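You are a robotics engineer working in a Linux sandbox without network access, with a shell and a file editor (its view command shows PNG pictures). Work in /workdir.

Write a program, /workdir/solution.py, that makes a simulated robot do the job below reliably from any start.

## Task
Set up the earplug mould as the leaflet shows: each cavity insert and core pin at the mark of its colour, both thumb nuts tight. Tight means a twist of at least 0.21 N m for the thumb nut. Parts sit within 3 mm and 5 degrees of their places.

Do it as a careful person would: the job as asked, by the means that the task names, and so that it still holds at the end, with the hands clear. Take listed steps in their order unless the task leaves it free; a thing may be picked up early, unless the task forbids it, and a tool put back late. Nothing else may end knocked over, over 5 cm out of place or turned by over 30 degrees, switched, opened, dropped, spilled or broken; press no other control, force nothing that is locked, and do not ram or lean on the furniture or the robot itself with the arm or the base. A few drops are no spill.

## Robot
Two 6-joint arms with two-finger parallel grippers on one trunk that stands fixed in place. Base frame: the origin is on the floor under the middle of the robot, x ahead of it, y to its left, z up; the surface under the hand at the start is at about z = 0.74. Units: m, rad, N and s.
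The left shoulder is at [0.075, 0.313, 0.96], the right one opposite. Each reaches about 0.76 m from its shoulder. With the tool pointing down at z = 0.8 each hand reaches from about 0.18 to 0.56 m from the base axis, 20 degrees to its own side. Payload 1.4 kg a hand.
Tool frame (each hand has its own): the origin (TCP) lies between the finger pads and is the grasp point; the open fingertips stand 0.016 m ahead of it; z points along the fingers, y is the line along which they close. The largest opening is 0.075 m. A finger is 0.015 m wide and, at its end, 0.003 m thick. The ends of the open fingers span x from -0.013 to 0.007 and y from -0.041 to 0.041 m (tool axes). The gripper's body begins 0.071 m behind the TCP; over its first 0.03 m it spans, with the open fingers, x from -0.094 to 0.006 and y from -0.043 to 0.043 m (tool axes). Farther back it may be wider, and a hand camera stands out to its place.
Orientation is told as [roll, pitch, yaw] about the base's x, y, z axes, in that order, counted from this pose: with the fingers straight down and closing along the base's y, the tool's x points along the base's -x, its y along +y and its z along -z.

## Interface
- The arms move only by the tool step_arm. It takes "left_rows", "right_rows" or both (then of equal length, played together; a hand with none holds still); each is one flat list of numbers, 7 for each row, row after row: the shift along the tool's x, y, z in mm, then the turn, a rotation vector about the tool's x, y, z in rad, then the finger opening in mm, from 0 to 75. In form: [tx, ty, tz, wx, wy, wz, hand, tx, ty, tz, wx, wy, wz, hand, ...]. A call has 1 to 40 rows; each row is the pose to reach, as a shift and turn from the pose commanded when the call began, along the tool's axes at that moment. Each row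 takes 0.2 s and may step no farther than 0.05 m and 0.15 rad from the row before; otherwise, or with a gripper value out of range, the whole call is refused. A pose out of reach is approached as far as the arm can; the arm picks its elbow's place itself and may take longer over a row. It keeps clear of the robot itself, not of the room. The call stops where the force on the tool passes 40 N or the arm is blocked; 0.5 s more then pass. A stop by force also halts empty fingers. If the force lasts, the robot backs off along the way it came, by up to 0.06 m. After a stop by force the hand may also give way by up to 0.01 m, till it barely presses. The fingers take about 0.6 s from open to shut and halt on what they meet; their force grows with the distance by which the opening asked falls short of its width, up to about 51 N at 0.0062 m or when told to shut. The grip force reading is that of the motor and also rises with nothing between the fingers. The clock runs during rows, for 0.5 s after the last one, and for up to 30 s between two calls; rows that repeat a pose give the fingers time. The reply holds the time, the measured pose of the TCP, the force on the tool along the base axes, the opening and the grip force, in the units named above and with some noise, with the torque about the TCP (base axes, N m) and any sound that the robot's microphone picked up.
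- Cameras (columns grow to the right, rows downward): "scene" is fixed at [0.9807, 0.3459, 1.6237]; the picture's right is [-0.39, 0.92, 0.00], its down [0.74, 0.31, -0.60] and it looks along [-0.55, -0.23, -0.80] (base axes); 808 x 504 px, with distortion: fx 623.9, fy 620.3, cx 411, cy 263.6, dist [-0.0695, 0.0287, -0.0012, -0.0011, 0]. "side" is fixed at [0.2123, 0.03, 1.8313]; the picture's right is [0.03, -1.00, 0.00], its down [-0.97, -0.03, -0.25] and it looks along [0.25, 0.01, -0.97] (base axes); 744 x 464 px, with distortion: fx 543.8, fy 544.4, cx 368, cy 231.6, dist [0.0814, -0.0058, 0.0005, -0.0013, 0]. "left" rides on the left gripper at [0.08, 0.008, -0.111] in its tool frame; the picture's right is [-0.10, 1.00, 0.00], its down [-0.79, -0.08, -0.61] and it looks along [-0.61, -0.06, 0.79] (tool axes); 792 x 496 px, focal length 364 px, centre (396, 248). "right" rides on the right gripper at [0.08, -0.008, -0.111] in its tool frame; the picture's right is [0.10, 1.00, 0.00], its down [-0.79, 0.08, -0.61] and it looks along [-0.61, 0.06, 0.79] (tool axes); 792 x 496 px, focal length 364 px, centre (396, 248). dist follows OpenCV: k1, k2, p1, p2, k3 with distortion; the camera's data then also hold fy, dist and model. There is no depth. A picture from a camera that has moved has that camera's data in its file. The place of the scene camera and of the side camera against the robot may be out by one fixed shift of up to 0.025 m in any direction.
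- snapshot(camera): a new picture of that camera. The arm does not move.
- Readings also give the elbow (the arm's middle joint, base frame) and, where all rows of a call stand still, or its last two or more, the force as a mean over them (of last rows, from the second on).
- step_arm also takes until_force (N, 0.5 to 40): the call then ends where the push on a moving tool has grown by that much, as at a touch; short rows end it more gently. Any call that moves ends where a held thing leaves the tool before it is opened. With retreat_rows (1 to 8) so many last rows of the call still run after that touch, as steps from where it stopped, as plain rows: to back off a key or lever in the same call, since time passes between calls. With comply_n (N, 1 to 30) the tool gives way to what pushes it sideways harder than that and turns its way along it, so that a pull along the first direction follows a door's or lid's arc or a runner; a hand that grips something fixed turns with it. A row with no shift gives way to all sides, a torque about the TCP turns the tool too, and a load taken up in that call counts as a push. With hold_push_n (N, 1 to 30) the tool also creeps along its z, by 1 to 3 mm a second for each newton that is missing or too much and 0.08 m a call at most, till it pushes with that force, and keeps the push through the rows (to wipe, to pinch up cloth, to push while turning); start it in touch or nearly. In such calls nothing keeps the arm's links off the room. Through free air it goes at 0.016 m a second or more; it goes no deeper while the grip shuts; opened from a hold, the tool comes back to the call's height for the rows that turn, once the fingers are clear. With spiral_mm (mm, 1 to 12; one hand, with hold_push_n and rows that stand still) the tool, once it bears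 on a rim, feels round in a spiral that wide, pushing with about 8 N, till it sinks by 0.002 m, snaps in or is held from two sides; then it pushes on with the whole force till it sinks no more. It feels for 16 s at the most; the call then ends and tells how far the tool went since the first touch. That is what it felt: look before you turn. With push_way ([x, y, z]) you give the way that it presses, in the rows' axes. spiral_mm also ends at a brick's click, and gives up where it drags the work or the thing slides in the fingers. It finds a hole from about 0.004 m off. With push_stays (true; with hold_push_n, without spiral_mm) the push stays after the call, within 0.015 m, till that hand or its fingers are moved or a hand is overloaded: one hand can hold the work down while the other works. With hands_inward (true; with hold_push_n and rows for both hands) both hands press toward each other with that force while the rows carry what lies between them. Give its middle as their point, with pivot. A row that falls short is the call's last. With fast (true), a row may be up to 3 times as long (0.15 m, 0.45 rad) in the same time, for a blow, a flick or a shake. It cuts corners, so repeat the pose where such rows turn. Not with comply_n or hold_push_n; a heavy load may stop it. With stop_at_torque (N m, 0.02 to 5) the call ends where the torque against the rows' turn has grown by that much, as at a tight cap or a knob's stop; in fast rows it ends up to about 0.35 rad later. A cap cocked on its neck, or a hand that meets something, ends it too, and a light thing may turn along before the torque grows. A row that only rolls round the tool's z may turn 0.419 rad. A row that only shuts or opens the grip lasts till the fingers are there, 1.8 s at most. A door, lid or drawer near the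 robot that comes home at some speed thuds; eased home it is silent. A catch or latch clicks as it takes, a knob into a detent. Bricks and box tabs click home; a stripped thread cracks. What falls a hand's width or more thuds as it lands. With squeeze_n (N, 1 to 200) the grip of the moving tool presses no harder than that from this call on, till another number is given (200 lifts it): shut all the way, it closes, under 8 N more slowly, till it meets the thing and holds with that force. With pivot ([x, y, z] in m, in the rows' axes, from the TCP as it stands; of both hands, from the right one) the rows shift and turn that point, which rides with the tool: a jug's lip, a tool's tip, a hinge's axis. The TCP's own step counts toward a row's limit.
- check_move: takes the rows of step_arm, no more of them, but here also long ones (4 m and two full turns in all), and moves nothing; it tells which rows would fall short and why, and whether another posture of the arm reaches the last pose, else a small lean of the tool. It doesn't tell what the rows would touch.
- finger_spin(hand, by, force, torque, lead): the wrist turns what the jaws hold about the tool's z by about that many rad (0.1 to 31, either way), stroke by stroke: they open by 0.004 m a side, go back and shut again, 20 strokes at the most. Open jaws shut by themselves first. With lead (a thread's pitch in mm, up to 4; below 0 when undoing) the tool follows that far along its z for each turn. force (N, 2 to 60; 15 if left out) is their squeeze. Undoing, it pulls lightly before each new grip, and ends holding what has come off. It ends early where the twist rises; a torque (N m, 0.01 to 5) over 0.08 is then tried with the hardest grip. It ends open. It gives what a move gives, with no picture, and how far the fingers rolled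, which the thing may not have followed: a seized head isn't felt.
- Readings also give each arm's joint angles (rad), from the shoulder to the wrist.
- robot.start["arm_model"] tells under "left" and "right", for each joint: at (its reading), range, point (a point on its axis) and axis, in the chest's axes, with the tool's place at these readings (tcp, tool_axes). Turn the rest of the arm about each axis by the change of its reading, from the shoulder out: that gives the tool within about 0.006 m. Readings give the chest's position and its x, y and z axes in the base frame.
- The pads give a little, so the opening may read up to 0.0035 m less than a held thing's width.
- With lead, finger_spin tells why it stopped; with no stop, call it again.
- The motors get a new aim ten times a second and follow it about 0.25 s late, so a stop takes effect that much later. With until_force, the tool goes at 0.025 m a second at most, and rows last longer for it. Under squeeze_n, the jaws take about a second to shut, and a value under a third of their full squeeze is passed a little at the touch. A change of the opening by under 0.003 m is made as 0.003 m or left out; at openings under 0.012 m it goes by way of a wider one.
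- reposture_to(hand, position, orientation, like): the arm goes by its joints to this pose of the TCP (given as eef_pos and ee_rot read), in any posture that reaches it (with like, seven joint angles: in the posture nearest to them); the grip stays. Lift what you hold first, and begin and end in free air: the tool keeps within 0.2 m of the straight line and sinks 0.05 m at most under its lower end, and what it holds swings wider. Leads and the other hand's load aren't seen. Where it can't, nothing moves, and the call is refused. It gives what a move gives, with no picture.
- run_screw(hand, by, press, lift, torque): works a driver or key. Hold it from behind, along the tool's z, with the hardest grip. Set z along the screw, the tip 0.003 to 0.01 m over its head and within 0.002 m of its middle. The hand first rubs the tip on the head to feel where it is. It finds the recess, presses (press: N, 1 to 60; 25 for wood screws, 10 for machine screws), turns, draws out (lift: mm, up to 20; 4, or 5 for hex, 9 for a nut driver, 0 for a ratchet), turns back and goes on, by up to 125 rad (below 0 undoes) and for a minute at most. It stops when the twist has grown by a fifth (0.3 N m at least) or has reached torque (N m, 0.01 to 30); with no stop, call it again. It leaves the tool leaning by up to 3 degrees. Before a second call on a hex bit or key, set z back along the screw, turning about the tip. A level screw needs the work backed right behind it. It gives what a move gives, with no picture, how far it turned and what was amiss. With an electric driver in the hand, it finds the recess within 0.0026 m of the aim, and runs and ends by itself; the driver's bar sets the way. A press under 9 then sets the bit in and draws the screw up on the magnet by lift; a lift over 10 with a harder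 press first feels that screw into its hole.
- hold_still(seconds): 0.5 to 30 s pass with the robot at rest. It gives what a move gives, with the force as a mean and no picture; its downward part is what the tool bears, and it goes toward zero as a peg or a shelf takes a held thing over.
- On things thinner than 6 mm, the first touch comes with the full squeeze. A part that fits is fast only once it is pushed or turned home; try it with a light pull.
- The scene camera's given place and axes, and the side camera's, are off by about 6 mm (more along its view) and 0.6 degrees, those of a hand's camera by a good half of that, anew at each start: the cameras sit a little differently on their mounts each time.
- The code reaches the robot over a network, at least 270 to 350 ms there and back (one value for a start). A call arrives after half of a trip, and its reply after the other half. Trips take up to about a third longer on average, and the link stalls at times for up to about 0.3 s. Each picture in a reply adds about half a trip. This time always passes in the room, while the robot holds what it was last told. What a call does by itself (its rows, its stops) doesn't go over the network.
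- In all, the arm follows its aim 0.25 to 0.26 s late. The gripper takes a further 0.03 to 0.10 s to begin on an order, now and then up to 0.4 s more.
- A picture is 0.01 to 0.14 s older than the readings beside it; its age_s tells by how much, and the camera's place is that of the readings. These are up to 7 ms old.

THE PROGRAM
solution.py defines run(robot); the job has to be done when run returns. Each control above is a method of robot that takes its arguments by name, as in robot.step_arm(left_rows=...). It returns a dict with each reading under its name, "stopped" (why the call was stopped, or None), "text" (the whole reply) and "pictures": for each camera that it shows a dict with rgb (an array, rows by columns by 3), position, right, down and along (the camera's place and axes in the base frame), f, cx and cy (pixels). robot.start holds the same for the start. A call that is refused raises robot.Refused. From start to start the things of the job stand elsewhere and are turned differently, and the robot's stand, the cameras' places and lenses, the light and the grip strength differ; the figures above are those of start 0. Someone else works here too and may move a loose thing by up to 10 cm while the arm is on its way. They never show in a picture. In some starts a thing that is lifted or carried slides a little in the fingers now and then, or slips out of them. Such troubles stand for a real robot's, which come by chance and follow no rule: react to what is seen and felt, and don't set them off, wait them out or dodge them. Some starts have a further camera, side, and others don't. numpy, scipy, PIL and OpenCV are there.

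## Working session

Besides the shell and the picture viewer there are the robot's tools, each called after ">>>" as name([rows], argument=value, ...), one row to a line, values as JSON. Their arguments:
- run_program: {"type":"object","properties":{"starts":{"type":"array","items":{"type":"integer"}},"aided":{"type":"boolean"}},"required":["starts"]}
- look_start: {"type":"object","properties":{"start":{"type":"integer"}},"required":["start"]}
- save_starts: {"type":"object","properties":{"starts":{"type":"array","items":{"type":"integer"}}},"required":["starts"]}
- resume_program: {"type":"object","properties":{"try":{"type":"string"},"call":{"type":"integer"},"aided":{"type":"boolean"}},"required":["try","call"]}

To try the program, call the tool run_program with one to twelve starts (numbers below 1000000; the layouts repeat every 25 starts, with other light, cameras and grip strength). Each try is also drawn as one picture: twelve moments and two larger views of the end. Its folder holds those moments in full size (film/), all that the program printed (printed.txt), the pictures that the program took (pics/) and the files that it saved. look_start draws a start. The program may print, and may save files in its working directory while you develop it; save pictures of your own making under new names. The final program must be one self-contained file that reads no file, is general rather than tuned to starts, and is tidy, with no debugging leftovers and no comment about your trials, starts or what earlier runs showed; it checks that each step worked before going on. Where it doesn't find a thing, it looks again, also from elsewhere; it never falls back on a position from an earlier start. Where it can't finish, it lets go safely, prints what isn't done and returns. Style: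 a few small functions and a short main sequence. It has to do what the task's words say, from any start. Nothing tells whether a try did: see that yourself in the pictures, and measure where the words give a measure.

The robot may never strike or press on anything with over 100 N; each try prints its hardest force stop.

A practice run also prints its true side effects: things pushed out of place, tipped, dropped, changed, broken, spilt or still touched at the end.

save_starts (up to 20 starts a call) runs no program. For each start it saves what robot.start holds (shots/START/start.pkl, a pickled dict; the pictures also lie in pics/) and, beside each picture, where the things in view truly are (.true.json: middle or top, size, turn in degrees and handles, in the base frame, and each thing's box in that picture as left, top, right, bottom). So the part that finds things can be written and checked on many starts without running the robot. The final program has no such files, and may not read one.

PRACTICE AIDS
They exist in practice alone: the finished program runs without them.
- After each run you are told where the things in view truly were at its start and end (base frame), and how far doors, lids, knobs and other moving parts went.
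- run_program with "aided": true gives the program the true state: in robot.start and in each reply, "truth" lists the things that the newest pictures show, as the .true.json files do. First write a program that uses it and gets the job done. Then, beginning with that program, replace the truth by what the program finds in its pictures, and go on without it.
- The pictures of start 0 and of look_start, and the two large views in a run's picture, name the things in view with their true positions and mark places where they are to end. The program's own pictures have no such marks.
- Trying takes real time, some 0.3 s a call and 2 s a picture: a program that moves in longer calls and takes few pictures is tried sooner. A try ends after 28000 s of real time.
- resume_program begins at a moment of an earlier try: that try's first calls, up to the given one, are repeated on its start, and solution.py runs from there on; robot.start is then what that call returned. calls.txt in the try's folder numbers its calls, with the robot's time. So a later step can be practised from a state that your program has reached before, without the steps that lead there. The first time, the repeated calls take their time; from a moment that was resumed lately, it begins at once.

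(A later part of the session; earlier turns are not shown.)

```bash
cd /workdir; cat src/h_lid.py; cat src/g_parts.py
```

```text
# ---------------------------------------------------------------- the lid

def find_lid(arm):
    """The pose of the lid, on the rails of its tray or lower down."""
    for picture in views(arm):
        fit = find_plate(picture, LID, TABLE + 0.024)
        if fit and on_bench(fit.T[:3, 3]):
            return fit.T
    raise Mishap("the lid is not to be seen")


def lid_hold(arm, mould, lid):
    """The tool's pose against the lid, across its middle, with which the arm can take it and lay it on the mould."""
    outward = arm.bearing(lid[:3, 3])
    for roll, lean, turn in itertools.product(range(0, 24, 3), (0, 10, -10, 20), (0, np.pi)):
        R = facing(turn, lean * DEG, np.sign(np.sin(outward - heading(lid[:3, 0]) - turn)) * roll * DEG)
        hold = pose(R, -Z * min(0.015 - 0.0003 * roll, max(lid[2, 3] - TABLE - 0.004, 0.007)) - R[:, 2] * TIP)
        if (arm.reaches(shifted(lid @ hold, 0.008 * level(outward)), 0.04) and arm.reaches(lid @ hold)
                and arm.reaches(mould.T @ pose(p=LID_SEAT) @ hold, 0.06)):
            return hold
    raise Mishap("the lid is out of reach")


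def free_lid(arms, mould):
    """The pose of the loose lid; if it has fallen too near the bolster for a finger, the bolster is drawn aside."""
    arm = arms[0]
    for _ in range(3):
        make_way(arms, arm)
        mould.visit(arm, 0.11)
        lid = find_lid(arm)
        at = apply(inv(mould.T), lid[:3, 3])
        if abs(at[1]) < 0.04 or clearance(lid @ lid_hold(arm, mould, lid), OPEN, mould.posts()) > 2 * MM:
            break
        stud = STUDS[int(at[0] > 0)]
        tow(arms[::-1], mould, stud, apply(mould.T, stud - Y * np.copysign(0.045, at[1]))[:2])
    return lid


def take_lid(arm, mould, lid):
    hold, arm.gap = lid_hold(arm, mould, lid), OPEN
    log("lid", lid[:3, 3] * 1000, heading(lid[:3, 0]) / DEG, lid[:3, 2], rotvec(hold[:3, :3] @ DOWN) / DEG)
    arm.travel(shifted(lid @ hold, Z * 0.04))
    fit = find_plate(arm.look(), LID, lid[2, 3], lid)
    if fit is None or norm(offset(fit.T, lid)[:3]) > 0.02:
        raise Mishap("the lid is no longer where it was")
    log("  near lid", fit.T[:3, 3] * 1000, fit.T[:3, 2], round(fit.share(), 2))
    arm.move(shifted(fit.T @ hold, Z * 0.017), 0.005)
    fit = fit_edges(arm.look(), LID, fit.T, fit.trust, (5, 3, 2, 2))
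    log("  near lid", fit.T[:3, 3] * 1000, fit.T[:3, 2], round(fit.share(), 2))
    arm.settle(fit.T @ hold, 1.5 * MM)
    arm.pinch(LID)
    arm.held, arm.grasp, arm.load = LID, inv(arm.T) @ fit.T, 2.9
    look_holding(arm)
    arm.move(shifted(arm.T, Z * 0.035), 0.004)
    look_holding(arm)


def lay_lid(arm, mould, seat):
    arm.travel(over_seat(arm, mould, seat.place + [0, 0.07, 0.06]))
    if not mould.see(arm, look_holding(arm)):
        mould.overview(arm)
    mouth = seat.place + Z * seat.entry
    for _ in range(4):
        arm.move(over_seat(arm, mould, mouth + [0, 0.045, 0.012]), 0.005)
        watch(arm, mould, seat.place)
        arm.move(over_seat(arm, mould, mouth + Z * 0.005), 0.003)
        arm.trim(over_seat(arm, mould, mouth), arm.grasp[:3, 3], 0.088)
        arm.dip(max(standing(arm, mould, mouth)[2], 0) + 8 * MM)
        if seek(arm, mould, mouth) and work_down(arm, mould, seat.place, sway=8, push=4):
            arm.let_go(OPEN, 0.05)
            return check_seated(arm, mould, seat, 0)
        arm.move(shifted(arm.T, Z * (0.012 - standing(arm, mould, mouth)[2])), 0.003)
    raise Mishap("the lid does not go down over the studs")


def fit_lid(arms, mould, seat):
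    height, arm = left_in(arms, mould, seat), arms[0]
    if height is None and not arm.held:
        take_lid(arm, mould, free_lid(arms, mould))
    elif height is not None and height > SLACK:
        take_lid(arm, mould, mould.T @ pose(p=seat.place + Z * height))
    if arm.held:
        lay_lid(arm, mould, seat)
    mould.cover()


# ---------------------------------------------------------------- taking up the round parts

SLACK = 2.5 * MM
TURNS = np.array([0, 25, -25, 50, -50, 70, -70, 90, -90]) * DEG
# Points on a finger and on the underside of the hand, in tool axes.
FINGER_SKIN = np.array([(x, y, z) for z, back, front, thick in ((16, -5, 5, 3.6), (6, -13, 6, 4.5), (-4, -22, 7, 5.5),
                                                                (-14, -30, 8, 7), (-30, -40, 10, 16))
                        for x in np.linspace(back, front, 6) for y in (0, thick)]) * MM
HAND_SKIN = np.array([(x, y, z) for x, z in ((-60, -60), (-94, -71), (-94, -101), (70, -85), (97, -98), (111, -116))
                      for y in np.linspace(-40, 40, 5)]) * MM


class Seat:
    """Where a part goes on the mould's uppermost plate.

    Counted up from that place, the part is a close fit from the height entry down, and the hand leaves it
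    at the height rest. The fingers lean by lean degrees or more, so that the camera sees past them.
    """

    def __init__(self, part, place, entry, lean=0, rest=0.0):
        self.part, self.place, self.entry, self.lean, self.rest = part, np.array(place), entry, lean, rest
        self.tries = 0


def slant(grasp):
    """How far the fingers lean forward when the part that they hold so stands upright."""
    return np.arctan2(-grasp[0, 2], -grasp[2, 2])


def clearance(T, gap, posts):
    """How near the hand comes to the bench or to upright cylinders (x, y, top, radius)."""
    fingers = [apply(T, (FINGER_SKIN + Y * gap / 2) * [1, side, 1]) for side in (-1, 1)]
    hand = apply(T, HAND_SKIN)
    points, posts = np.vstack(fingers + [hand])[:, None], np.array(posts)
    apart = np.maximum(norm(points[..., :2] - posts[:, :2], axis=2) - posts[:, 3], points[..., 2] - posts[:, 2])
    return min(apart.min(), hand[:, 2].min() - TABLE - 0.016)


def roomiest(arm, tools, gap, posts, rise, rank=lambda T: 0):
    """The first of these tool poses that is in reach and has room for the hand; None if none is in reach."""
    def order(T):
        room = clearance(T, gap, posts)
        return room < 0, rank(T) * (room >= 0), -min(room, 5 * MM)

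    for T in sorted(tools, key=order):
        if arm.reaches(shifted(T, 0.012 * level(arm.bearing(T[:3, 3]))), rise) and arm.reaches(T):
            return T
    return None


def neighbours(picture, mould, point=None):
    """Upright cylinders that cover the mould and all coloured things but the one at point."""
    spots = picture.spots()
    if point is not None:
        own = picture.on_level(picture.project(point), TABLE + 0.026)
        spots = [spot for spot in spots if norm(spot - own) > 0.018]
    return [np.r_[spot[:2], TABLE + 0.042, 0.012] for spot in spots] + mould.posts()


def pinching(part, T, R):
    """The tool pose, turned nearly by R, that pinches a part at pose T square to its axis."""
    R = swing(R[:, 1], R[:, 1] - T[:3, 2] * (T[:3, 2] @ R[:, 1])) @ R
    tip = apply(T, part.pinch) + R[:, 2] * 0.004
    return pose(R, tip + Z * max(part.lowest(T) + 0.004 - tip[2], 0) - R[:, 2] * TIP)


def least_slant(arm, mould, seat):
    """How far the fingers must lean to get to a seat."""
    tip = apply(mould.T, seat.place + seat.part.pinch - Z * 0.004)
    for turn in (0, -0.9 * arm.sign):
        T = pointing(arm, tip + 0.015 * level(arm.bearing(tip)), seat.lean, turn=turn, rise=0.07)
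        if T is not None:
            return angle_between(T[:3, 2], -Z)
    raise Mishap(f"the place of the {seat.part.name} is out of reach")


def plan_grip(arm, mould, seat, T, posts):
    """The tool pose for taking up a part at T that comes nearest to suiting its seat; None if it is out of reach."""
    part, outward, least = seat.part, arm.bearing(T[:3, 3]), least_slant(arm, mould, seat)

    def unhandy(tool):
        held, low, high = slant(inv(tool) @ T), max(least, 25 * DEG * (T[0, 3] > 0.52)), max(least, 36 * DEG)
        return round(max(low - held, held - high, 0) / (5 * DEG))

    axes = [facing(outward + turn, lean * DEG) for turn in np.roll(TURNS, 2 - 2 * seat.tries)
            for lean in sorted(range(-45, 46, 5), key=abs)]
    tools = [pinching(part, T, R) for R in axes if abs(R[:, 1] @ T[:3, 2]) < 0.35]
    tool = roomiest(arm, tools, part.width + 0.014, posts, 0.055, unhandy)
    if tool is not None: log("  plan", part.name, T[:3, 3] * 1000, T[:3, 2], 'clear', round(clearance(tool, part.width + 0.014, posts) * 1000, 1), 'turn', round(wrap(heading(-tool[:3, 0]) - outward) / DEG), 'slant', round(slant(inv(tool) @ T) / DEG), tool[:3, 2])
    return tool


def loose_parts(picture, mould, part, likely=np.eye(3)):
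    """The poses of such parts on the bench or on top of the mould, but for those that have been fitted."""
    picture = picture.without([apply(mould.T, part.body + place) for other, place in mould.fitted if other is part])
    return find_rounds(picture, part, likely, [(TABLE + 0.004, on_bench), (mould.z, mould.lies_under)])


def hover(arm, mould, seat, T, picture):
    """Go over a part that a picture shows at T and look again; gives its pose and a grip, or None."""
    part, posts = seat.part, []
    for _ in range(3):
        posts = [post for post in posts if norm(post[:2] - T[:2, 3]) > 0.03]
        posts += neighbours(picture, mould, apply(T, part.middle))
        tool = plan_grip(arm, mould, seat, T, posts)
        if tool is None:
            break
        arm.gap = part.width + 0.014
        arm.travel(shifted(tool, Z * 0.045))
        picture, planned = arm.look(), T
        found = loose_parts(picture, mould, part, T[:3, :3])
        if not found:
            break
        T = min(found, key=lambda seen: norm(offset(seen, planned)[:3]))
        if norm(offset(T, planned)[:3]) < 0.02 and angle_between(T[:3, 2], planned[:3, 2]) < 10 * DEG:
            return T, tool
    return None


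def take_up(arm, part, T, tool):
    """Close in on a part from above, looking on the way, and lift it."""
    R = tool[:3, :3]
    for height, doubt in (0.033, 9 * MM), (0.016, 3 * MM), (0, 0.4 * MM):
        arm.move(shifted(pinching(part, T, R), Z * height), 0.005)
        picture = arm.look()
        fit = fit_round(picture, part.loose(T), T, by_sight(picture, T, doubt, 0.5 * DEG))
        log("  near", part.name, fit.T[:3, 3] * 1000, fit.T[:3, 2], round(fit.share(), 2))
        if fit.share() < 0.45:
            raise Mishap(f"the {part.name} is not between the fingers")
        T = fit.T
    if norm(offset(arm.T, pinching(part, T, R))[:3]) > 1.5 * MM:
        arm.settle(pinching(part, T, R), 1.2 * MM)
    arm.grip(0)
    log("  first grip", arm.opening)
    if arm.opening > part.width + (0.5 if part.loose(T) is part else -0.9) * MM:  # a rim or a holder is caught too
        arm.grip(part.width + 0.01)
        arm.settle(shifted(arm.T, Z * 2.5 * MM))
    arm.pinch(part)
    grasp = inv(arm.T) @ T
    axis, pinch = unit(grasp[:3, 2] * [1, 0, 1]), apply(grasp, part.pinch) * [1, 0, 1]
    arm.held, arm.grasp = part, pose(swing(Z, axis), pinch - axis * part.pinch[2])
    arm.move(shifted(arm.T, Z * 0.04), 0.004)
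    look_holding(arm, doubt=2 * MM)


def take_seen(arm, mould, seat, picture):
    """Take up a part that a picture shows; False if it shows none within reach."""
    for T in loose_parts(picture, mould, seat.part):
        plan = hover(arm, mould, seat, T, picture)
        if plan:
            take_up(arm, seat.part, *plan)
            return True
    return False


def fetch(arms, mould, seat):
    """Search the bench for a part and take it up."""
    for arm in arms:
        make_way(arms, arm)
        if any(take_seen(arm, mould, seat, picture) for picture in views(arm)):
            return
    raise Mishap(f"the {seat.part.name} is not to be seen within reach")


def put_down(arm, mould):
    """Set the held part on the bare bench, as upright as the hand can, or else with its top away from the middle."""
    part, lean = arm.held, slant(arm.grasp)
    arm.travel(pose(facing(0), (0.27, 0.34 * arm.sign, 0.93)))
    posts, tools = neighbours(look_holding(arm), mould, apply(arm.T @ arm.grasp, part.middle)), []
    for share, x, y in itertools.product((1, 0.8, 0.6, 0), (0.3, 0.27), (0.33, 0.39, 0.27)):
        T = pose(facing(np.copysign(np.pi / 2, lean) * arm.sign, share * np.clip(lean, -45 * DEG, 45 * DEG)))
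        tools.append(shifted(T, [x, y * arm.sign, TABLE - min(part.lowest(T @ arm.grasp), T[2, 2] * TIP - 0.004)]))
    tool = roomiest(arm, tools, min(part.width + 0.014, OPEN), posts, 0.05)
    if tool is None:
        raise Mishap(f"there is no place to put the {part.name} down")
    log("  put down", tool[:3, 3] * 1000, tool[:3, 2], (tool @ arm.grasp)[:3, 2])
    arm.travel(shifted(tool, Z * 0.03))
    arm.move(shifted(tool, -Z * MM), 0.003)
    arm.let_go(min(part.width + 0.014, OPEN), 0.05)


# ---------------------------------------------------------------- setting them in

def look_holding(arm, depth=-1.0, doubt=0.4 * MM):
    """A picture, from which the held part's place between the fingers is renewed."""
    picture, expected, part = arm.look(), arm.T @ arm.grasp, arm.held.sunk(depth)
    pinch = trusted(np.array([9, 0.5, 9]) * MM, np.array([0.5, 12, 0.5]) * DEG, arm.T[:3, :3])
    fit = fit_edges(picture, part, expected, pinch + by_sight(picture, expected, doubt, 0.5 * DEG), (3, 2, 2))
    for turn in (0.5 * DEG, 12 * DEG):
        if fit.share() < 0.78:
            trust = pinch + by_sight(picture, expected, 4 * MM, turn)
            start = None if part is LID else fit_patch(picture, part, expected, trust, (16, 8, 5, 3)).T
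            slid = fit_edges(picture, part, expected, trust, (12, 8, 5, 3, 2) if part is LID else (3, 2, 2), start)
            log("   loose", round(fit.share(), 2), round(slid.share(), 2))
            fit = slid if slid.share() > fit.share() + 0.15 else fit
    log("   held", offset(inv(arm.T) @ fit.T, arm.grasp) * U6, round(fit.share(), 2))
    picture.hide([apply(fit.T, arm.held.body)])
    arm.grasp = inv(arm.T) @ fit.T
    return picture


def over_seat(arm, mould, place, R=None):
    """The tool pose, nearly turned by R, that stands the held part at a place of the mould."""
    R = mould.T[:3, :3] @ arm.grasp[:3, :3].T if R is None else swing(R @ arm.grasp[:3, 2], mould.T[:3, 2]) @ R
    return pose(R, apply(mould.T, place) - R @ arm.grasp[:3, 3])


def standing(arm, mould, place):
    """Where the held part's foot is, counted from a place of the mould."""
    return apply(inv(mould.T) @ arm.T, arm.grasp[:3, 3]) - place


def watch(arm, mould, place):
    """Look at the held part and the mould; gives where the part stands against its place."""
    if not mould.track(look_holding(arm, -standing(arm, mould, np.zeros(3))[2])):
        raise Mishap("the mould is lost from sight")
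    log("  at", standing(arm, mould, place) * 1000)
    return standing(arm, mould, place)


def in_view(arm, mould, T):
    """How many of the mould's edge points the camera would see past the fingers at T."""
    eye = T @ arm.mount
    rays = apply(inv(eye) @ mould.T, mould.plate.edges(apply(inv(mould.T), eye[:3, 3]))[0][:, :3])
    x, y = rays[:, 0] / rays[:, 2], rays[:, 1] / rays[:, 2]
    return np.sum((y > -0.65) & (y < np.abs(x) - 0.2))


def approach(arm, mould, seat):
    """Bring the held part over its seat, turned for a better view at each new try; gives the tool's axes."""
    place, height = seat.place + Z * seat.rest, seat.entry - seat.rest + 0.02
    outward = arm.bearing(apply(mould.T, place))
    axes = [facing(outward + turn * DEG, slant(arm.grasp)) for turn in range(-100, 101, 10)]
    tools = sorted((over_seat(arm, mould, place, R) for R in axes), key=lambda T: (
        20 * abs(wrap(heading(-T[:3, 0]) - outward)) - min(in_view(arm, mould, T), 80 + 50 * seat.tries)))
    T = roomiest(arm, tools, arm.held.width + 0.007, mould.posts(), height + 0.03)
    if T is None:
        raise Mishap(f"the place of the {arm.held.name} is out of reach")
    R = T[:3, :3]
    log("  place", 'clear', clearance(T, arm.held.width + 0.007, mould.posts()), 'turn', wrap(heading(-R[:, 0]) - outward) / DEG, 'view', in_view(arm, mould, T), 'slant', slant(arm.grasp) / DEG)
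    aloft = over_seat(arm, mould, place * [0.5, 0.5, 1] + Z * (height + 0.045), R)
    arm.travel(shifted(aloft, 0.025 * level(heading(-R[:, 0]))))
    if not mould.see(arm, look_holding(arm)):
        mould.overview(arm)
    arm.travel(over_seat(arm, mould, place + Z * height, R), 0.85)
    return R


def touch_down(arm, mould, mouth, R):
    """Stand the held part on the mouth of its hole."""
    for height in (7 * MM, 3 * MM):
        arm.move(over_seat(arm, mould, mouth + Z * height, R), 0.003)
        watch(arm, mould, mouth)
    arm.trim(over_seat(arm, mould, mouth, R), arm.grasp[:3, 3])
    arm.dip(max(standing(arm, mould, mouth)[2], 0) + 6 * MM)
    watch(arm, mould, mouth)
    log("  touch", standing(arm, mould, mouth)[2] * 1000)


def seek(arm, mould, mouth):
    """Slide the held part about on the rim of its hole; True once it has dropped in."""
    effort = 1.5
    for count in range(10):
        at = standing(arm, mould, mouth)
        log("   seek", at * 1000, round(effort, 1))
        if at[2] < -4 * MM or norm(at[:2]) > 3.5 * MM:
            break
        goal = level(2.4 * count) * 0.45 * MM * count ** 0.5
        way = unit((goal - at) * [1, 1, 0])
        shove = mould.T[:3, :3] @ way * effort
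        arm.bear(shifted(arm.T, -Z * 2 * MM), [shove * share - Z * 2.5 for share in (0.4, 0.7, 0.85, 1, 1)])
        short = (goal - standing(arm, mould, mouth)) @ way + 0.5 * MM
        effort = np.clip(effort + 300 * np.clip(short, -2 * MM, 2 * MM), 0.5, 4)
    return standing(arm, mould, mouth)[2] < -4 * MM


def work_down(arm, mould, place, R=None, sway=6, push=7):
    """Press the held part down its close fit, swaying it so that it does not bind; True once it is home."""
    home = over_seat(arm, mould, place - Z * 2 * MM, R)
    arm.follow(arm.path(home, 0.002) or [arm.q], free=False)
    for count in range(10):
        before = standing(arm, mould, place)[2]
        aside = level(1.1 * count) * sway * min(0.5 + count / 4, 1)
        arm.bear(home, [aside * np.sin(turn * np.pi / 4) - Z * min(2 + count, push) for turn in range(1, 9)])
        height = standing(arm, mould, place)[2]
        log("   down", before * 1000, height * 1000)
        if height < 3.5 * MM and before - height < 0.4 * MM:
            return True
    return False


def is_home(arm, mould, place):
    """Whether the held part is seen to stand upright at its place."""
    at = watch(arm, mould, place)
    return norm(at[:2]) < 4 * MM and abs(at[2]) < SLACK and angle_between((arm.T @ arm.grasp)[:3, 2], Z) < 9 * DEG


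def set_in(arm, mould, seat):
    """Lower the held part into its seat."""
    rest, R = seat.place + Z * seat.rest, approach(arm, mould, seat)
    for attempt in range(4):
        mouth = seat.place + Z * seat.entry + level(120 * DEG * attempt) * 0.8 * MM * (attempt > 0)
        watch(arm, mould, rest)
        touch_down(arm, mould, mouth, R)
        if seek(arm, mould, mouth) and work_down(arm, mould, rest, R) and is_home(arm, mould, rest):
            return
        arm.move(shifted(arm.T, Z * (0.015 - standing(arm, mould, mouth)[2])), 0.003)
    raise Mishap(f"the {seat.part.name} does not go in")


def sight_in(arm, mould, seat, heights):
    """The height over its place at which a part fits a new picture best, and how well, from 0 to 2."""
    picture, part = arm.look(), seat.part
    column = np.vstack([part.body + seat.place, part.body + seat.place + Z * seat.entry])
    mould.track(picture.without([apply(mould.T, column)]))
    trust, sights = trusted(np.array([0.35, 0.35, 2.5]) * MM, 0.8 * DEG), []
    for place in seat.place + np.outer(heights, Z):
        fit = fit_edges(picture, part.sunk(-place[2]), mould.T @ pose(p=place), trust, (4, 3, 2, 2))
        at = apply(inv(mould.T), fit.T[:3, 3]) - seat.place
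        sights.append((at[2], (fit.share() + picture.tinted(part, fit.T)) * (norm(at[:2]) < 2 * MM)))
    log(" seated", np.array(max(sights, key=lambda sight: sight[1])) * [1000, 1])
    return max(sights, key=lambda sight: sight[1])


def height_seen(arm, mould, seat):
    """How high over its place a part is seen to stand in its seat; None if it is not in it."""
    height, score = sight_in(arm, mould, seat, np.arange(0, seat.entry + 3 * MM, 2.5 * MM))
    return height if score > 1.35 else None


def check_seated(arm, mould, seat, rest):
    height = height_seen(arm, mould, seat)
    if height is None or height > rest + SLACK:
        raise Mishap(f"the {seat.part.name} is not down in its place")
    return height


def left_in(arms, mould, seat):
    """How high an earlier try has left a part in its seat; None if it is not in it."""
    seat.tries += 1
    if seat.tries == 1 or holder(arms):
        return None
    make_way(arms, arms[0])
    mould.visit(arms[0], 0.12)
    mould.visit(arms[0], 0.075, TURNS[seat.tries - 2], seat.place * [1, 1, 0])
    return height_seen(arms[0], mould, seat)


def holder(arms):
    return next((arm for arm in arms if arm.held), None)


def take_anew(arms, mould, seat):
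    arm = holder(arms)
    put_down(arm, mould)
    if not take_seen(arm, mould, seat, arm.look()):
        fetch(arms, mould, seat)


def handy_hold(arms, mould, seat):
    """The arm that holds a part so that it can go to its seat; if need be it is put down and taken anew."""
    if not holder(arms):
        fetch(arms, mould, seat)
    elif seat.tries % 2:
        take_anew(arms, mould, seat)
    for _ in range(4):
        arm = holder(arms)
        if least_slant(arm, mould, seat) - 12 * DEG < slant(arm.grasp) < 57 * DEG:
            return arm
        take_anew(arms, mould, seat)
    raise Mishap(f"the {seat.part.name} cannot be taken the right way up")


def seat_part(arms, mould, seat):
    """Get a round part into its seat, from wherever it is; gives the height at which it stands there."""
    height, arm, part = left_in(arms, mould, seat), arms[0], seat.part
    if height is not None:
        if height < seat.rest + SLACK:
            return height
        T = mould.T @ pose(p=seat.place + Z * height)
        tool = plan_grip(arm, mould, seat, T, mould.posts())
        if tool is None:
            raise Mishap(f"the {part.name} sticks out of reach")
        arm.gap = part.width + 0.014
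        arm.travel(shifted(tool, Z * 0.045))
        take_up(arm, part, T, tool)
    arm = handy_hold(arms, mould, seat)
    set_in(arm, mould, seat)
    arm.let_go(part.width + 0.007, 0.04)
    return check_seated(arm, mould, seat, seat.rest)


def fit_part(arms, mould, seat):
    seat_part(arms, mould, seat)
    mould.add(seat.part, seat.place)
```

```bash
cd /workdir; cat src/d_arm.py; cat src/z_main.py
```

```text
# ---------------------------------------------------------------- arms

JOINTS = [0, 1, 3, 4, 5, 6]
STIFFNESS = np.array([80, 80, 80, 10, 10, 10.0])  # N m per rad
PLAY = np.array([3.2, 1.0, 0.7, 0.7, 1.8, 0.8]) * 1e-3
LAG = np.array([[-12, -29, -21, -14, -16, -14], [12, 21, 15, 14, 16, 14]]) * 1e-3  # friction, down and up
MARGIN = np.array([0.1, 0.1, 0.3, 0.08, 0.2, 0.08])
WRIST = np.array([0, 0, 0, 1, 1, 1])
OPEN = 0.075
CLEAR = 0.865
JOINT_PACE = np.array([0.07, 0.08, 0.08, 0.12, 0.12, 0.13])
ROW_WEIGHT = np.array([1, 1, 1, 0.2, 0.2, 0.2])
# How the arm differs from its model: joint offsets, joint sag, the tool's shift and turn, and the height.
ERRORS = np.r_[np.zeros(6), 0, 0.03, 0, 0.1, 0.1, 0, np.zeros(7)]
DOUBT = np.r_[0.01, 0.02, 0.02, 0.04, 0.03, 0.05, 0, 0.02, 0.04, 0.1, 0.1, 0, [1.5 * MM] * 3, [0.4 * DEG] * 3, 4 * MM]


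class Arm:
    """One arm: its kinematics as the camera corrects them, and moves that allow for friction."""

    def __init__(self, robot, side):
        self.robot, self.side, self.sign = robot, side, 1 if side == "left" else -1
        model, chest = robot.start["arm_model"][side], np.array(robot.start["chest position"])
        self.zero = np.array(model["at"])[JOINTS]
        self.low, self.high = np.array(model["range"])[JOINTS].T
        self.points = np.array(model["point"])[JOINTS] + chest
        self.axes = unit(np.array(model["axis"])[JOINTS])
        axes = Rotation.from_matrix(np.array(model["tool_axes"]).T).as_matrix()
        self.tool = pose(axes, model["tcp"] + chest)
        self.errors, self.sights = ERRORS.copy(), []
        self.held, self.grasp, self.watched, self.stray = None, None, None, np.zeros(3)
        self.q, self.gap, self.lag, self.load = self.zero.copy(), OPEN, LAG.copy(), 0.0
        self.take(robot.start)
        self.command = self.chain(self.zero)[0]
        self.mount = inv(self.command) @ camera_pose(robot.start["pictures"][side])

    def chain(self, q):
        """The tool's pose by the nominal model, with each joint's point and axis."""
        T, points, axes = np.eye(4), [], []
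        for point, axis, turn in zip(self.points, self.axes, q - self.zero):
            points.append(apply(T, point))
            axes.append(T[:3, :3] @ axis)
            R = rot(axis * turn)
            T = T @ pose(R, point - R @ point)
        return T @ self.tool, np.array(points), np.array(axes)

    def jacobian(self, q, at=None):
        T, points, axes = self.chain(q)
        return np.c_[np.cross(axes, (T[:3, 3] if at is None else at) - points), axes].T

    def levers(self, q):
        return -self.jacobian(q, apply(self.chain(q)[0], (-0.044, 0, -0.11)))[2]

    def place(self, q):
        """The tool's true pose at these joint angles."""
        e = self.errors
        T = self.chain(q + e[:6] + e[6:12] * self.levers(q))[0] @ pose(rot(e[15:18]), e[12:15])
        return shifted(T, e[18] * Z)

    @property
    def T(self):
        return self.place(self.q)

    def solve(self, T, q=None, loose=False):
        """Joint angles that put the tool at T, or None; loose gives up the turn for the place."""
        low, high = self.low + MARGIN, self.high - MARGIN
        if q is None:
            q = self.zero * [0, 1, 1, 1, 1, 0]
            q[0] = self.axes[0, 2] * self.bearing(T[:3, 3])
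        weight = ROW_WEIGHT ** (2 if loose else 1)
        for _ in range(25):
            miss = offset(T, self.place(q)) * weight
            if norm(miss) < 5e-5:
                return q
            J = self.jacobian(q) * weight[:, None]
            step = np.linalg.solve(J.T @ J + 2e-5 * np.eye(6), J.T @ miss)
            J[:, (q <= low) & (step < 0) | (q >= high) & (step > 0)] = 0
            step = np.linalg.solve(J.T @ J + 2e-5 * np.eye(6), J.T @ miss)
            q = np.clip(q + step / max(1, np.abs(step).max() / 0.5), low, high)
            if np.abs(step).max() < 1e-5:
                break
        return q if loose else None

    def bearing(self, point):
        """The heading from the shoulder to a point."""
        return heading(point - self.points[0])

    def reaches(self, T, rise=0.0):
        """Whether the tool can be at T, and higher by rise, with the hand clear of the robot's base."""
        hand = apply(T, [self.mount[:3, 3], (-0.094, 0, -0.085), (0, 0, 0)])
        if np.any((hand[:, 0] < 0.205) & (hand[:, 2] < 0.9)):
            return False
        q = self.solve(T)
        return q is not None and self.solve(shifted(T, Z * rise), q) is not None

    def take(self, reply):
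        """Take over the readings of a reply."""
        self.reply = reply
        q = np.array(reply[self.side + "_joint angles"])[JOINTS]
        read = pose(Rotation.from_euler("xyz", reply[self.side + "_ee_rot"]).as_matrix() @ DOWN,
                    reply[self.side + "_eef_pos"])
        weight = np.array([4, 4, 4, 1, 1, 1]) / 4e-4
        J = self.jacobian(q) * weight[:, None]
        q += np.linalg.solve(J.T @ J + np.eye(6) / 5e-4 ** 2, J.T @ (offset(read, self.chain(q)[0]) * weight))
        self.q = np.clip(self.q, q - PLAY, q + PLAY)
        self.opening = reply[self.side + "_finger_gap"]

    def send(self, aims):
        """Play rows of joint aims."""
        poses = [self.command]
        for aim in aims:
            T = self.chain(np.clip(aim, self.low + 0.01, self.high - 0.01))[0]
            last, step = poses[-1], offset(T, poses[-1])
            count = int(max(norm(step[:3]) / 0.045, norm(step[3:]) / 0.14)) + 1
            poses += [nudged(last, step * (i + 1) / count) for i in range(count)]
        for first in range(1, len(poses), 40):
            part = poses[first:first + 40]
            rows = [inv(self.command) @ T for T in part]
            flat = [float(v) for D in rows for v in (*D[:3, 3] / MM, *rotvec(D[:3, :3]), self.gap / MM)]
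            self.take(self.robot.step_arm(**{self.side + "_rows": flat}))
            self.command = part[-1]
            trouble = self.reply["stopped"]
            if trouble:
                self.command = self.chain(self.q)[0]
            elif "out of reach" in self.reply["text"]:
                trouble = "fell short"
            elif self.has_lost():
                trouble = "lost its load"
            if trouble:
                log("STOP", trouble, self.opening, self.T[:3, 3], [k + str(v) for k, v in self.reply.items() if "reach" in k or "sound" in k])
                raise Mishap(f"the {self.side} arm {trouble}")

    def has_lost(self):
        return self.held is not None and self.opening < self.held.width - 7 * MM

    def recover(self):
        """After a mishap: ease off, open unless a part is carried, rise, and set a command that is known exactly."""
        with suppress(Mishap):
            self.relax()
        if self.held is None or self.has_lost():
            self.held, self.load = None, 0.0
            self.grip(max(self.gap, min(self.opening + 0.008, OPEN)))
        with suppress(Mishap):
            self.follow(self.climb(self.q, CLEAR), free=False)
        command = self.chain(np.clip(self.q, self.low + MARGIN, self.high - MARGIN))[0]
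        turn = Rotation.from_matrix(command[:3, :3] @ DOWN).as_euler("xyz")
        with suppress(self.robot.Refused):
            self.take(self.robot.reposture_to(hand=self.side, position=command[:3, 3].tolist(),
                                              orientation=turn.tolist(), like=self.reply[self.side + "_joint angles"]))
            self.command = command

    def aims(self, path, force=(0, 0, 0)):
        """The aims that draw the joints along a path against friction, with a force to spare."""
        aims, at, way = [], self.q.copy(), np.zeros(6)
        for q in path:
            moves = np.abs(q - at) > 1.5e-3
            way, at = np.where(moves, np.sign(q - at), way), np.where(moves, q, at)
            lag = np.where(way > 0, self.lag[1], np.where(way < 0, self.lag[0], self.lag.mean(axis=0)))
            aims.append(q + lag + (force + self.load * Z) @ self.jacobian(q)[:3] / STIFFNESS)
        return aims, way

    def path(self, T, pace, start=None):
        """Joint angles along the straight way to T, pace metres to a row; None if out of reach."""
        q = self.q if start is None else start
        origin = self.place(q)
        step = offset(T, origin)
        count = int(max(norm(step[:3]), norm(step[3:]) * 0.2) / pace) + 1
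        path = []
        for i in range(count):
            q = self.solve(nudged(origin, step * (i + 1) / count), q)
            if q is None:
                return None
            path.append(q)
        return path

    def follow(self, path, force=(0, 0, 0), free=True, rest=3):
        aims, way = self.aims(path, force)
        before = self.q
        self.send(aims + aims[-1:] * rest)
        if free:
            for j in np.flatnonzero(way * (path[-1] - before) > 4e-3):
                self.lag[int(way[j] > 0), j] += 0.2 * np.clip(path[-1][j] - self.q[j], -0.008, 0.008)
            self.lag = np.clip(self.lag, LAG - 0.012, LAG + 0.012)  # an obstacle must not pass for friction

    def move(self, T, pace=0.008, **options):
        path = self.path(T, pace)
        if path is None:
            raise Mishap("a pose is out of reach")
        self.follow(path, **options)

    def raised(self, q, z):
        at = self.place(q)
        return q if at[2, 3] >= z else self.solve(shifted(at, Z * (z - at[2, 3])), q, loose=True)

    def climb(self, q, floor):
        """Joint angles along the way straight up to a height."""
        return [self.raised(q, z) for z in np.arange(floor, self.place(q)[2, 3], -0.015)[::-1]] or [q]

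    def travel(self, T, floor=CLEAR):
        """Go up to a clear height, across by the joints, and down to T or as near to it as the arm gets."""
        goal = self.solve(T)
        goal = self.solve(T, loose=True) if goal is None else goal
        up, down = self.climb(self.q, floor), self.climb(goal, floor)[::-1]
        count = int(np.max(np.abs(down[0] - up[-1]) / JOINT_PACE)) + 1
        across = [self.raised(q, floor) for q in np.linspace(up[-1], down[0], count + 1)[1:]]
        self.follow(up + across + down + [goal], free=False)

    def settle(self, T, within=0.7 * MM, tries=4):
        for _ in range(tries):
            self.move(T)
            if norm(offset(T, self.T) * ROW_WEIGHT / [1, 1, 2, 4, 4, 4]) < within:
                break

    def trim(self, T, point, span=0.0):
        """Flick the wrist until the shoulder alone would lower a point of the tool to where it is at T.

        The wrist sticks and slips in finer steps than the big joints; span is the lever on which the yaw counts.
        """
        extra, last = np.zeros(6), np.zeros(6)
        for count in range(12):
            at = apply(self.T, point)
            J = self.jacobian(self.q, at)[[0, 1, 2, 5]] * [0, 1, 0, 1, 1, 1] * [[1], [1], [1], [span]]
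            step = np.linalg.pinv(J) @ np.r_[apply(T, point) - at, offset(T, self.T)[5] * span] * WRIST
            miss = np.abs(step) * norm(J, axis=0)
            if norm(miss) < (0.2 + 0.03 * count) * MM:
                break
            way = np.sign(step) * (miss > 0.15 * MM)
            extra += np.where(way * last > 0, 3.5e-3, 0) - np.where(way * last < 0, 3e-3, 0)
            last = np.where(way, way, last)
            rest = self.resting() + step * np.abs(way)
            self.send([rest + way * (0.6 * np.ptp(self.lag, axis=0) + extra + 0.4 * np.abs(step)), rest, rest])
        log("   trim", count, miss[3:] * 1000)

    def dip(self, depth):
        """Lower the tool by the shoulder alone, so that the other joints stay as they are."""
        turn = -depth / self.jacobian(self.q)[2, 1] * np.eye(6)[1]
        self.follow([self.q + turn * share for share in np.linspace(0.2, 1, 5)], free=False)

    def bear(self, T, forces):
        """Strain toward T, with one of these forces to spare in each row."""
        path = [self.solve(T, self.q, loose=True)]
        self.send([self.aims(path, force)[0][0] for force in forces])

    def grip(self, gap, squeeze=200):
        self.gap = gap
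        self.take(self.robot.step_arm(**{self.side + "_rows": [0, 0, 0, 0, 0, 0, gap / MM] * 3}, squeeze_n=squeeze))

    def pinch(self, part, squeeze=200):
        """Shut the fingers on a part, and make sure by their opening that they have it."""
        gap = self.gap
        self.grip(0, squeeze)
        log("  gripped", self.opening)
        if not -4 * MM < self.opening - part.width < (MM if part is LID else 0.5 * MM):
            self.grip(max(gap, min(part.width + 0.01, OPEN)))
            raise Mishap(f"the fingers missed the {part.name}")

    def let_go(self, gap, rise):
        self.relax()
        self.grip(gap)
        self.held, self.load = None, 0.0
        self.move(shifted(self.T, Z * rise), 0.005)

    def look(self):
        picture = Picture(self.robot.snapshot(camera=self.side)["pictures"][self.side], self.T @ self.mount)
        picture.hidden = picture.covered([apply(self.T, solid) for solid in finger_solids(self.opening)])
        return picture

    def find_fingers(self):
        """Correct the camera's place on the hand by the fingers in its picture."""
        fit = fit_fingers(self.look(), self.T, self.opening)
        if fit.share() > 0.8:
            self.mount = inv(fit.T) @ self.T @ self.mount
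        return fit.share() > 0.8

    def resting(self):
        return self.aims([self.q])[0][0]

    def relax(self):
        """Stop pressing on whatever the tool touches."""
        self.send([self.resting()] * 3)

    def park(self):
        self.travel(pose(facing(0), (0.27, 0.4 * self.sign, 0.95)))

    def learn(self, fit, plate, z):
        """Correct the kinematics by all sights so far of plates that lie level and still; gives the plate's pose."""
        seen = inv(self.T) @ fit.T
        blur = max(1, (norm(seen[:3, 3] - self.mount[:3, 3]) / 0.22) ** 2) * (0.85 / fit.share()) ** 2
        self.sights.append((self.q, seen, z, blur, self.watched is plate))
        self.watched = plate

        def misfit(change):
            self.errors = ERRORS + change * DOUBT
            misses, before = [change], None
            for q, seen, z, blur, same in self.sights:
                T = self.place(q) @ seen
                misses.append(np.r_[(T[2, 3] - z) / (0.8 * MM), T[:2, 2] / (0.3 * DEG)] / blur)
                if same:
                    misses.append(offset(T, before[0])[[0, 1, 5]] / [MM, MM, 0.35 * DEG] / np.hypot(blur, before[1]))
                before = T, blur
            return np.concatenate(misses)

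        start = (self.errors - ERRORS) / np.maximum(DOUBT, 1e-9)
        change = least_squares(misfit, start, loss="soft_l1", f_scale=2, xtol=1e-2, max_nfev=15).x
        self.errors = ERRORS + change * DOUBT
        log("   learn", len(self.sights), round(blur, 1), misfit(change)[-6:], self.errors[:6] * 1000)
        return self.T @ seen


class Mishap(Exception):
    """A step that has gone wrong."""


def camera_pose(data):
    axes = Rotation.from_matrix(np.array([data["right"], data["down"], data["along"]]).T)
    return pose(axes.as_matrix(), data["position"])


# ---------------------------------------------------------------- the job

def steps(arms, mould):
    """The steps of the leaflet, in its order; the first arm that a step is given takes the lead in it."""
    left, right = arms, arms[::-1]
    yield "finding the bolster with the right hand", partial(calibrate, right, mould)
    yield "finding the bolster with the left hand", partial(calibrate, left, mould)
    yield "bolster", partial(bring_near, left, mould)
    for c, part in INSERTS.items():
        yield part.name, partial(fit_part, left, mould, Seat(part, (ROW[c], -0.002, -0.012), 0.012, lean=10))
    yield "lid", partial(fit_lid, right, mould, Seat(LID, LID_SEAT, 0.024))
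    for number, stud in zip(("first", "second"), STUDS):
        yield number + " thumb nut", partial(fit_nut, right, mould, Seat(NUT, stud * X, 0.014, rest=0.007))
    for c, part in PINS.items():
        yield part.name, partial(fit_part, left, mould, Seat(part, (ROW[c], -0.006, -0.022), 0.021, lean=25))
    yield "nozzle", partial(fit_part, right, mould, Seat(NOZZLE, (0, 0.017, -0.0088), 0.0088, lean=25))


def persist(step, arms):
    """Do a step, and after a mishap try it again."""
    for _ in range(8):
        try:
            step()
            return True
        except (Mishap, arms[0].robot.Refused) as mishap:
            print("trouble:", mishap)
            log("TROUBLE", mishap)
            for arm in arms:
                arm.recover()
    return False


def run(robot):
    arms, mould = [Arm(robot, side) for side in ("left", "right")], Mould()
    work = list(steps(arms, mould))
    while work and persist(work[0][1], arms):
        work.pop(0)
    for arm in arms:
        persist(lambda: arm.held and put_down(arm, mould), arms)
        persist(arm.park, arms)
    print("not done: " + ", ".join(name for name, _ in work) if work else "the mould is set up")
```

```bash
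cd /workdir; cat src/e_mould.py; cat dev/sheet.py; head -5 runs/079_start748/calls.txt; wc -l runs/079_start748/calls.txt; cut -c1-110 runs/079_start748/calls.txt | grep -n snapshot | awk '{print $1,$2,$3,$4,$5,$6}' | sed -n 30,75p
```

```text
# ---------------------------------------------------------------- the mould and the search for things

VIEWS = [(0.36, 0.25, 5), (0.43, 0.22, 20), (0.38, 0.08, 5), (0.34, 0.44, 5), (0.24, 0.25, 5), (0.24, 0.05, 5),
         (0.43, 0.38, 20), (0.43, 0.06, 20)]
BOLSTER_TOP = TABLE + 0.026


def views(arm):
    """Pictures of the arm's side of the bench from one place after another; a new search takes new places."""
    for x, y, lean in VIEWS:
        T = pointing(arm, np.array([x, y * arm.sign, 0.95]) + arm.stray, lean)
        if T is not None:
            arm.travel(T)
            yield arm.look()
    arm.stray = 0.035 * level(heading(arm.stray) + 2.4) - 0.02 * Z


def pointing(arm, point, least_lean, distance=0.0, turn=0.0, rise=0.0):
    """The most upright tool pose in easy reach whose fingertips point at a point from a distance, or None."""
    outward = arm.bearing(point)
    for lean, yaw in itertools.product(range(least_lean, 50, 5), (outward + turn, outward + turn / 2)):
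        R = facing(yaw, lean * DEG)
        T = pose(R, point - R[:, 2] * (TIP + distance))
        if arm.reaches(shifted(T, 0.015 * level(outward)), rise) and arm.reaches(T):
            return T
    return None


class Mould:
    """The bolster with what has been put on it; T is the pose of its uppermost plate, and z is its height."""

    def __init__(self):
        self.T, self.trust, self.plate, self.z = None, None, BOLSTER, BOLSTER_TOP
        self.fitted, self.around = [], []

    def add(self, part, place):
        self.fitted.append((part, place))
        self.plate = self.plate.bearing(*place[:2] / MM, (place[2] + part.height) / MM, part.width / 2 / MM,
                                        part.top_rings)

    def cover(self):
        self.T, self.plate, self.z = self.T @ pose(p=LID_SEAT), SEATED_LID, self.z + LID_SEAT[2]

    def lies_under(self, point):
        return np.all(np.abs(apply(inv(self.T), point)[:2]) < (0.12, 0.05))

    def posts(self):
        """Upright cylinders (x, y, top, radius) that cover the mould."""
        body = [(x, y, 0, 0.017) for x in np.linspace(-0.09, 0.09, 13) for y in (-0.019, 0.017)]
        return [np.r_[apply(self.T, post[:3]), post[3]] for post in body + self.plate.posts]

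    def levelled(self, T):
        return pose(rot(heading(T[:3, 0]) * Z), [*T[:2, 3], self.z])

    def see(self, arm, picture):
        """Find the mould in a picture; the arm learns from the sight."""
        fit = find_plate(picture, self.plate, self.z, self.T)
        if fit is None or not on_bench(fit.T[:3, 3]):
            return False
        T = arm.learn(fit, self.plate, self.z)
        picture.camera = arm.T @ arm.mount
        trust = trusted(np.array([3, 3, 0.7]) * MM, np.array([0.2, 0.2, 2]) * DEG)
        fit = fit_edges(picture, self.plate, self.levelled(T), trust, (3, 2, 2))
        self.T, self.trust = fit.T, fit.trust
        return True

    def track(self, picture):
        """Follow the mould in a picture that shows only a little of it."""
        anchor = trusted(np.array([1, 1, 2 * MM]), np.array([0.7 * DEG, 0.7 * DEG, 1]))
        guess = nudged(self.T, np.linalg.solve(self.trust + anchor, anchor @ offset(self.levelled(self.T), self.T)))
        fit = fit_edges(picture, self.plate, guess, self.trust + anchor, (4, 3, 2, 2))
        if fit.share() < 0.8:
            wide = fit_edges(picture, self.plate, guess, trusted(3 * MM, DEG) + anchor, (16, 12, 8, 5, 3, 2, 2))
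            log("   narrow", round(fit.share(), 2), round(wide.share(), 2))
            fit = wide if wide.share() > fit.share() + 0.05 else fit
        log("   track", (offset(fit.T, self.T) * U6), round(fit.share(), 2), fit.agrees.sum())
        found = fit.share() > 0.5 and fit.agrees.sum() > 20
        if found:
            self.T, self.trust = fit.T, fit.trust
        return found

    def visit(self, arm, distance, turn=0.0, place=(0, 0, 0)):
        """Look at a place of the mould from a distance; True if the mould is seen."""
        T = pointing(arm, apply(self.T, place), 10, distance, turn)
        if T is None:
            return False
        arm.travel(T)
        return self.see(arm, look_holding(arm) if arm.held else arm.look())

    def overview(self, arm):
        """Look at the mould, and search for it if it is not where it was."""
        if not (any(self.visit(arm, *view) for view in ((0.11, 0), (0.12, 0.6), (0.12, -0.6), (0.18, 0)))
                or any(self.see(arm, picture) for picture in views(arm))):
            raise Mishap("the mould is not to be seen")


def make_way(arms, arm):
    """Park the other arm."""
    for other in arms:
        if other is not arm and other.T[1, 3] * other.sign < 0.37:
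            other.park()


def calibrate(arms, mould):
    """Learn the first arm's errors from its fingers and from the bolster, seen from several sides."""
    arm, fingers = arms[0], False
    make_way(arms, arm)
    arm.sights, arm.watched = [], None
    for _ in views(arm):
        fingers = fingers or arm.find_fingers()
        if fingers and mould.see(arm, arm.look()):
            break
    else:
        raise Mishap("the bolster is not to be seen")
    if sum(mould.visit(arm, *view) for view in ((0.18, 0), (0.13, 0.7), (0.13, -0.7), (0.11, 0))) < 2:
        raise Mishap("the bolster is hard to see")
    mould.around += [spot for spot in next(views(arm)).spots() if not mould.lies_under(spot)]
import glob, sys, json
from PIL import Image, ImageDraw
r='/workdir/runs/'+sys.argv[1]; sel=[int(x) for x in sys.argv[2:]]
calls=[l.split() for l in open(r+'/calls.txt')]
snaps=[int(c[0]) for c in calls if c[-1]=='snapshot']
ps=sorted([p for p in glob.glob(r+'/pics/*.png') if not p.split('/')[-1].startswith('000')],key=lambda f:int(f.split('/')[-1].split('_')[0]))
m=dict(zip(snaps,ps)); W,H=400,250
sheet=Image.new('RGB',(W*4,H*((len(sel)+3)//4)))
for i,c in enumerate(sel):
    im=Image.open(m[c]).convert('RGB').resize((W,H),Image.LANCZOS).point(lambda v:min(255,int(v*1.4)))
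    ImageDraw.Draw(im).text((4,4),f'{c}',fill='yellow'); sheet.paste(im,(W*(i%4),H*(i//4)))
    d=json.load(open(m[c][:-4]+'.json')); print(c,d['position'],d['along'])
sheet.save('/workdir/view/sheet.png')
1 3.7 s step_arm
2 4.0 s snapshot
3 4.5 s snapshot
4 5.0 s snapshot
5 9.8 s step_arm
951 runs/079_start748/calls.txt
107:107 253.6 s snapshot  
109:109 258.1 s snapshot  
111:111 260.6 s snapshot  
113:113 263.5 s snapshot  
115:115 266.2 s snapshot  
121:121 276.6 s snapshot  
123:123 282.3 s snapshot  
125:125 285.5 s snapshot  
127:127 288.2 s snapshot  
129:129 290.6 s snapshot  
136:136 300.5 s snapshot  
140:140 308.3 s snapshot  
144:144 314.8 s snapshot  
146:146 320.2 s snapshot  
148:148 324.9 s snapshot  
150:150 327.7 s snapshot  
152:152 330.4 s snapshot  
154:154 333.1 s snapshot  
159:159 341.9 s snapshot  
161:161 348.4 s snapshot  
163:163 352.2 s snapshot  
165:165 355.1 s snapshot  
167:167 357.4 s snapshot  
171:171 363.2 s snapshot  
174:174 368.5 s snapshot  
178:178 375.0 s snapshot  
180:180 380.4 s snapshot  
182:182 385.2 s snapshot  
184:184 388.0 s snapshot  
186:186 390.8 s snapshot  
188:188 393.4 s snapshot  
192:192 400.6 s snapshot  
194:194 406.1 s snapshot  
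196:196 410.2 s snapshot  
198:198 413.0 s snapshot  
200:200 415.1 s snapshot  
205:205 422.3 s snapshot  
210:210 432.8 s snapshot  
214:214 439.6 s snapshot  
216:216 445.1 s snapshot  
218:218 450.1 s snapshot  
220:220 452.7 s snapshot  
222:222 455.4 s snapshot  
224:224 458.1 s snapshot  
228:228 465.3 s snapshot  
230:230 471.4 s snapshot  
```

```bash
cd /workdir; awk '$1>=228 && $1<=330 {printf "%s:%s:%s ", $1,$2,substr($4,1,4)}' runs/079_start748/calls.txt; echo; ls runs/079_start748/pics | sed -n 150,200p | tr '\n' ' '
```

```text
228:465.3:snap 229:471.1:step 230:471.4:snap 231:475.0:step 232:475.3:snap 233:477.8:step 234:478.1:snap 235:479.9:step 236:480.2:snap 237:481.8:step 238:483.2:step 239:484.7:step 240:487.1:step 241:487.4:snap 242:490.0:step 243:492.5:step 244:492.8:snap 245:494.4:step 246:496.0:step 247:499.2:step 248:499.5:snap 249:506.0:step 250:511.4:step 251:511.7:snap 252:516.2:step 253:516.5:snap 254:523.0:step 255:523.3:snap 256:525.8:step 257:526.0:snap 258:528.1:step 259:529.7:step 260:531.3:step 261:533.1:step 262:534.7:step 263:535.0:snap 264:538.7:step 265:539.0:snap 266:548.1:step 267:549.9:step 268:550.2:snap 269:553.6:step 270:554.0:snap 271:558.7:step 272:560.1:step 273:561.5:step 274:562.9:step 275:564.3:step 276:566.7:step 277:568.5:step 278:570.3:step 279:572.1:step 280:573.9:step 281:575.7:step 282:577.5:step 283:579.3:step 284:581.1:step 285:582.9:step 286:584.7:step 287:587.4:step 288:590.6:step 289:590.9:snap 290:595.8:step 291:597.2:step 292:598.6:step 293:600.0:step 294:601.4:step 295:602.8:step 296:604.2:step 297:606.6:step 298:608.4:step 299:610.2:step 300:612.0:step 301:613.8:step 302:615.6:step 303:617.4:step 304:619.2:step 305:621.0:step 306:622.9:step 307:624.7:step 308:627.1:step 309:630.3:step 310:630.6:snap 311:635.5:step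 312:636.9:step 313:638.3:step 314:640.7:step 315:642.5:step 316:644.3:step 317:646.1:step 318:647.9:step 319:649.7:step 320:651.5:step 321:653.3:step 322:655.1:step 323:656.9:step 324:658.7:step 325:661.4:step 326:664.6:step 327:664.9:snap 328:669.8:step 329:671.2:step 330:672.6:step 
257_left.png 259_left.json 259_left.png 261_left.json 261_left.png 263_left.json 263_left.png 268_left.json 268_left.png 270_left.json 270_left.png 272_left.json 272_left.png 274_left.json 274_left.png 276_left.json 276_left.png 281_left.json 281_left.png 285_left.json 285_left.png 289_left.json 289_left.png 292_right.json 292_right.png 295_right.json 295_right.png 297_right.json 297_right.png 299_right.json 299_right.png 305_right.json 305_right.png 307_right.json 307_right.png 311_right.json 311_right.png 313_right.json 313_right.png 333_right.json 333_right.png 355_right.json 355_right.png 373_right.json 373_right.png 403_right.json 403_right.png 405_right.json 405_right.png 424_right.json 424_right.png 
```

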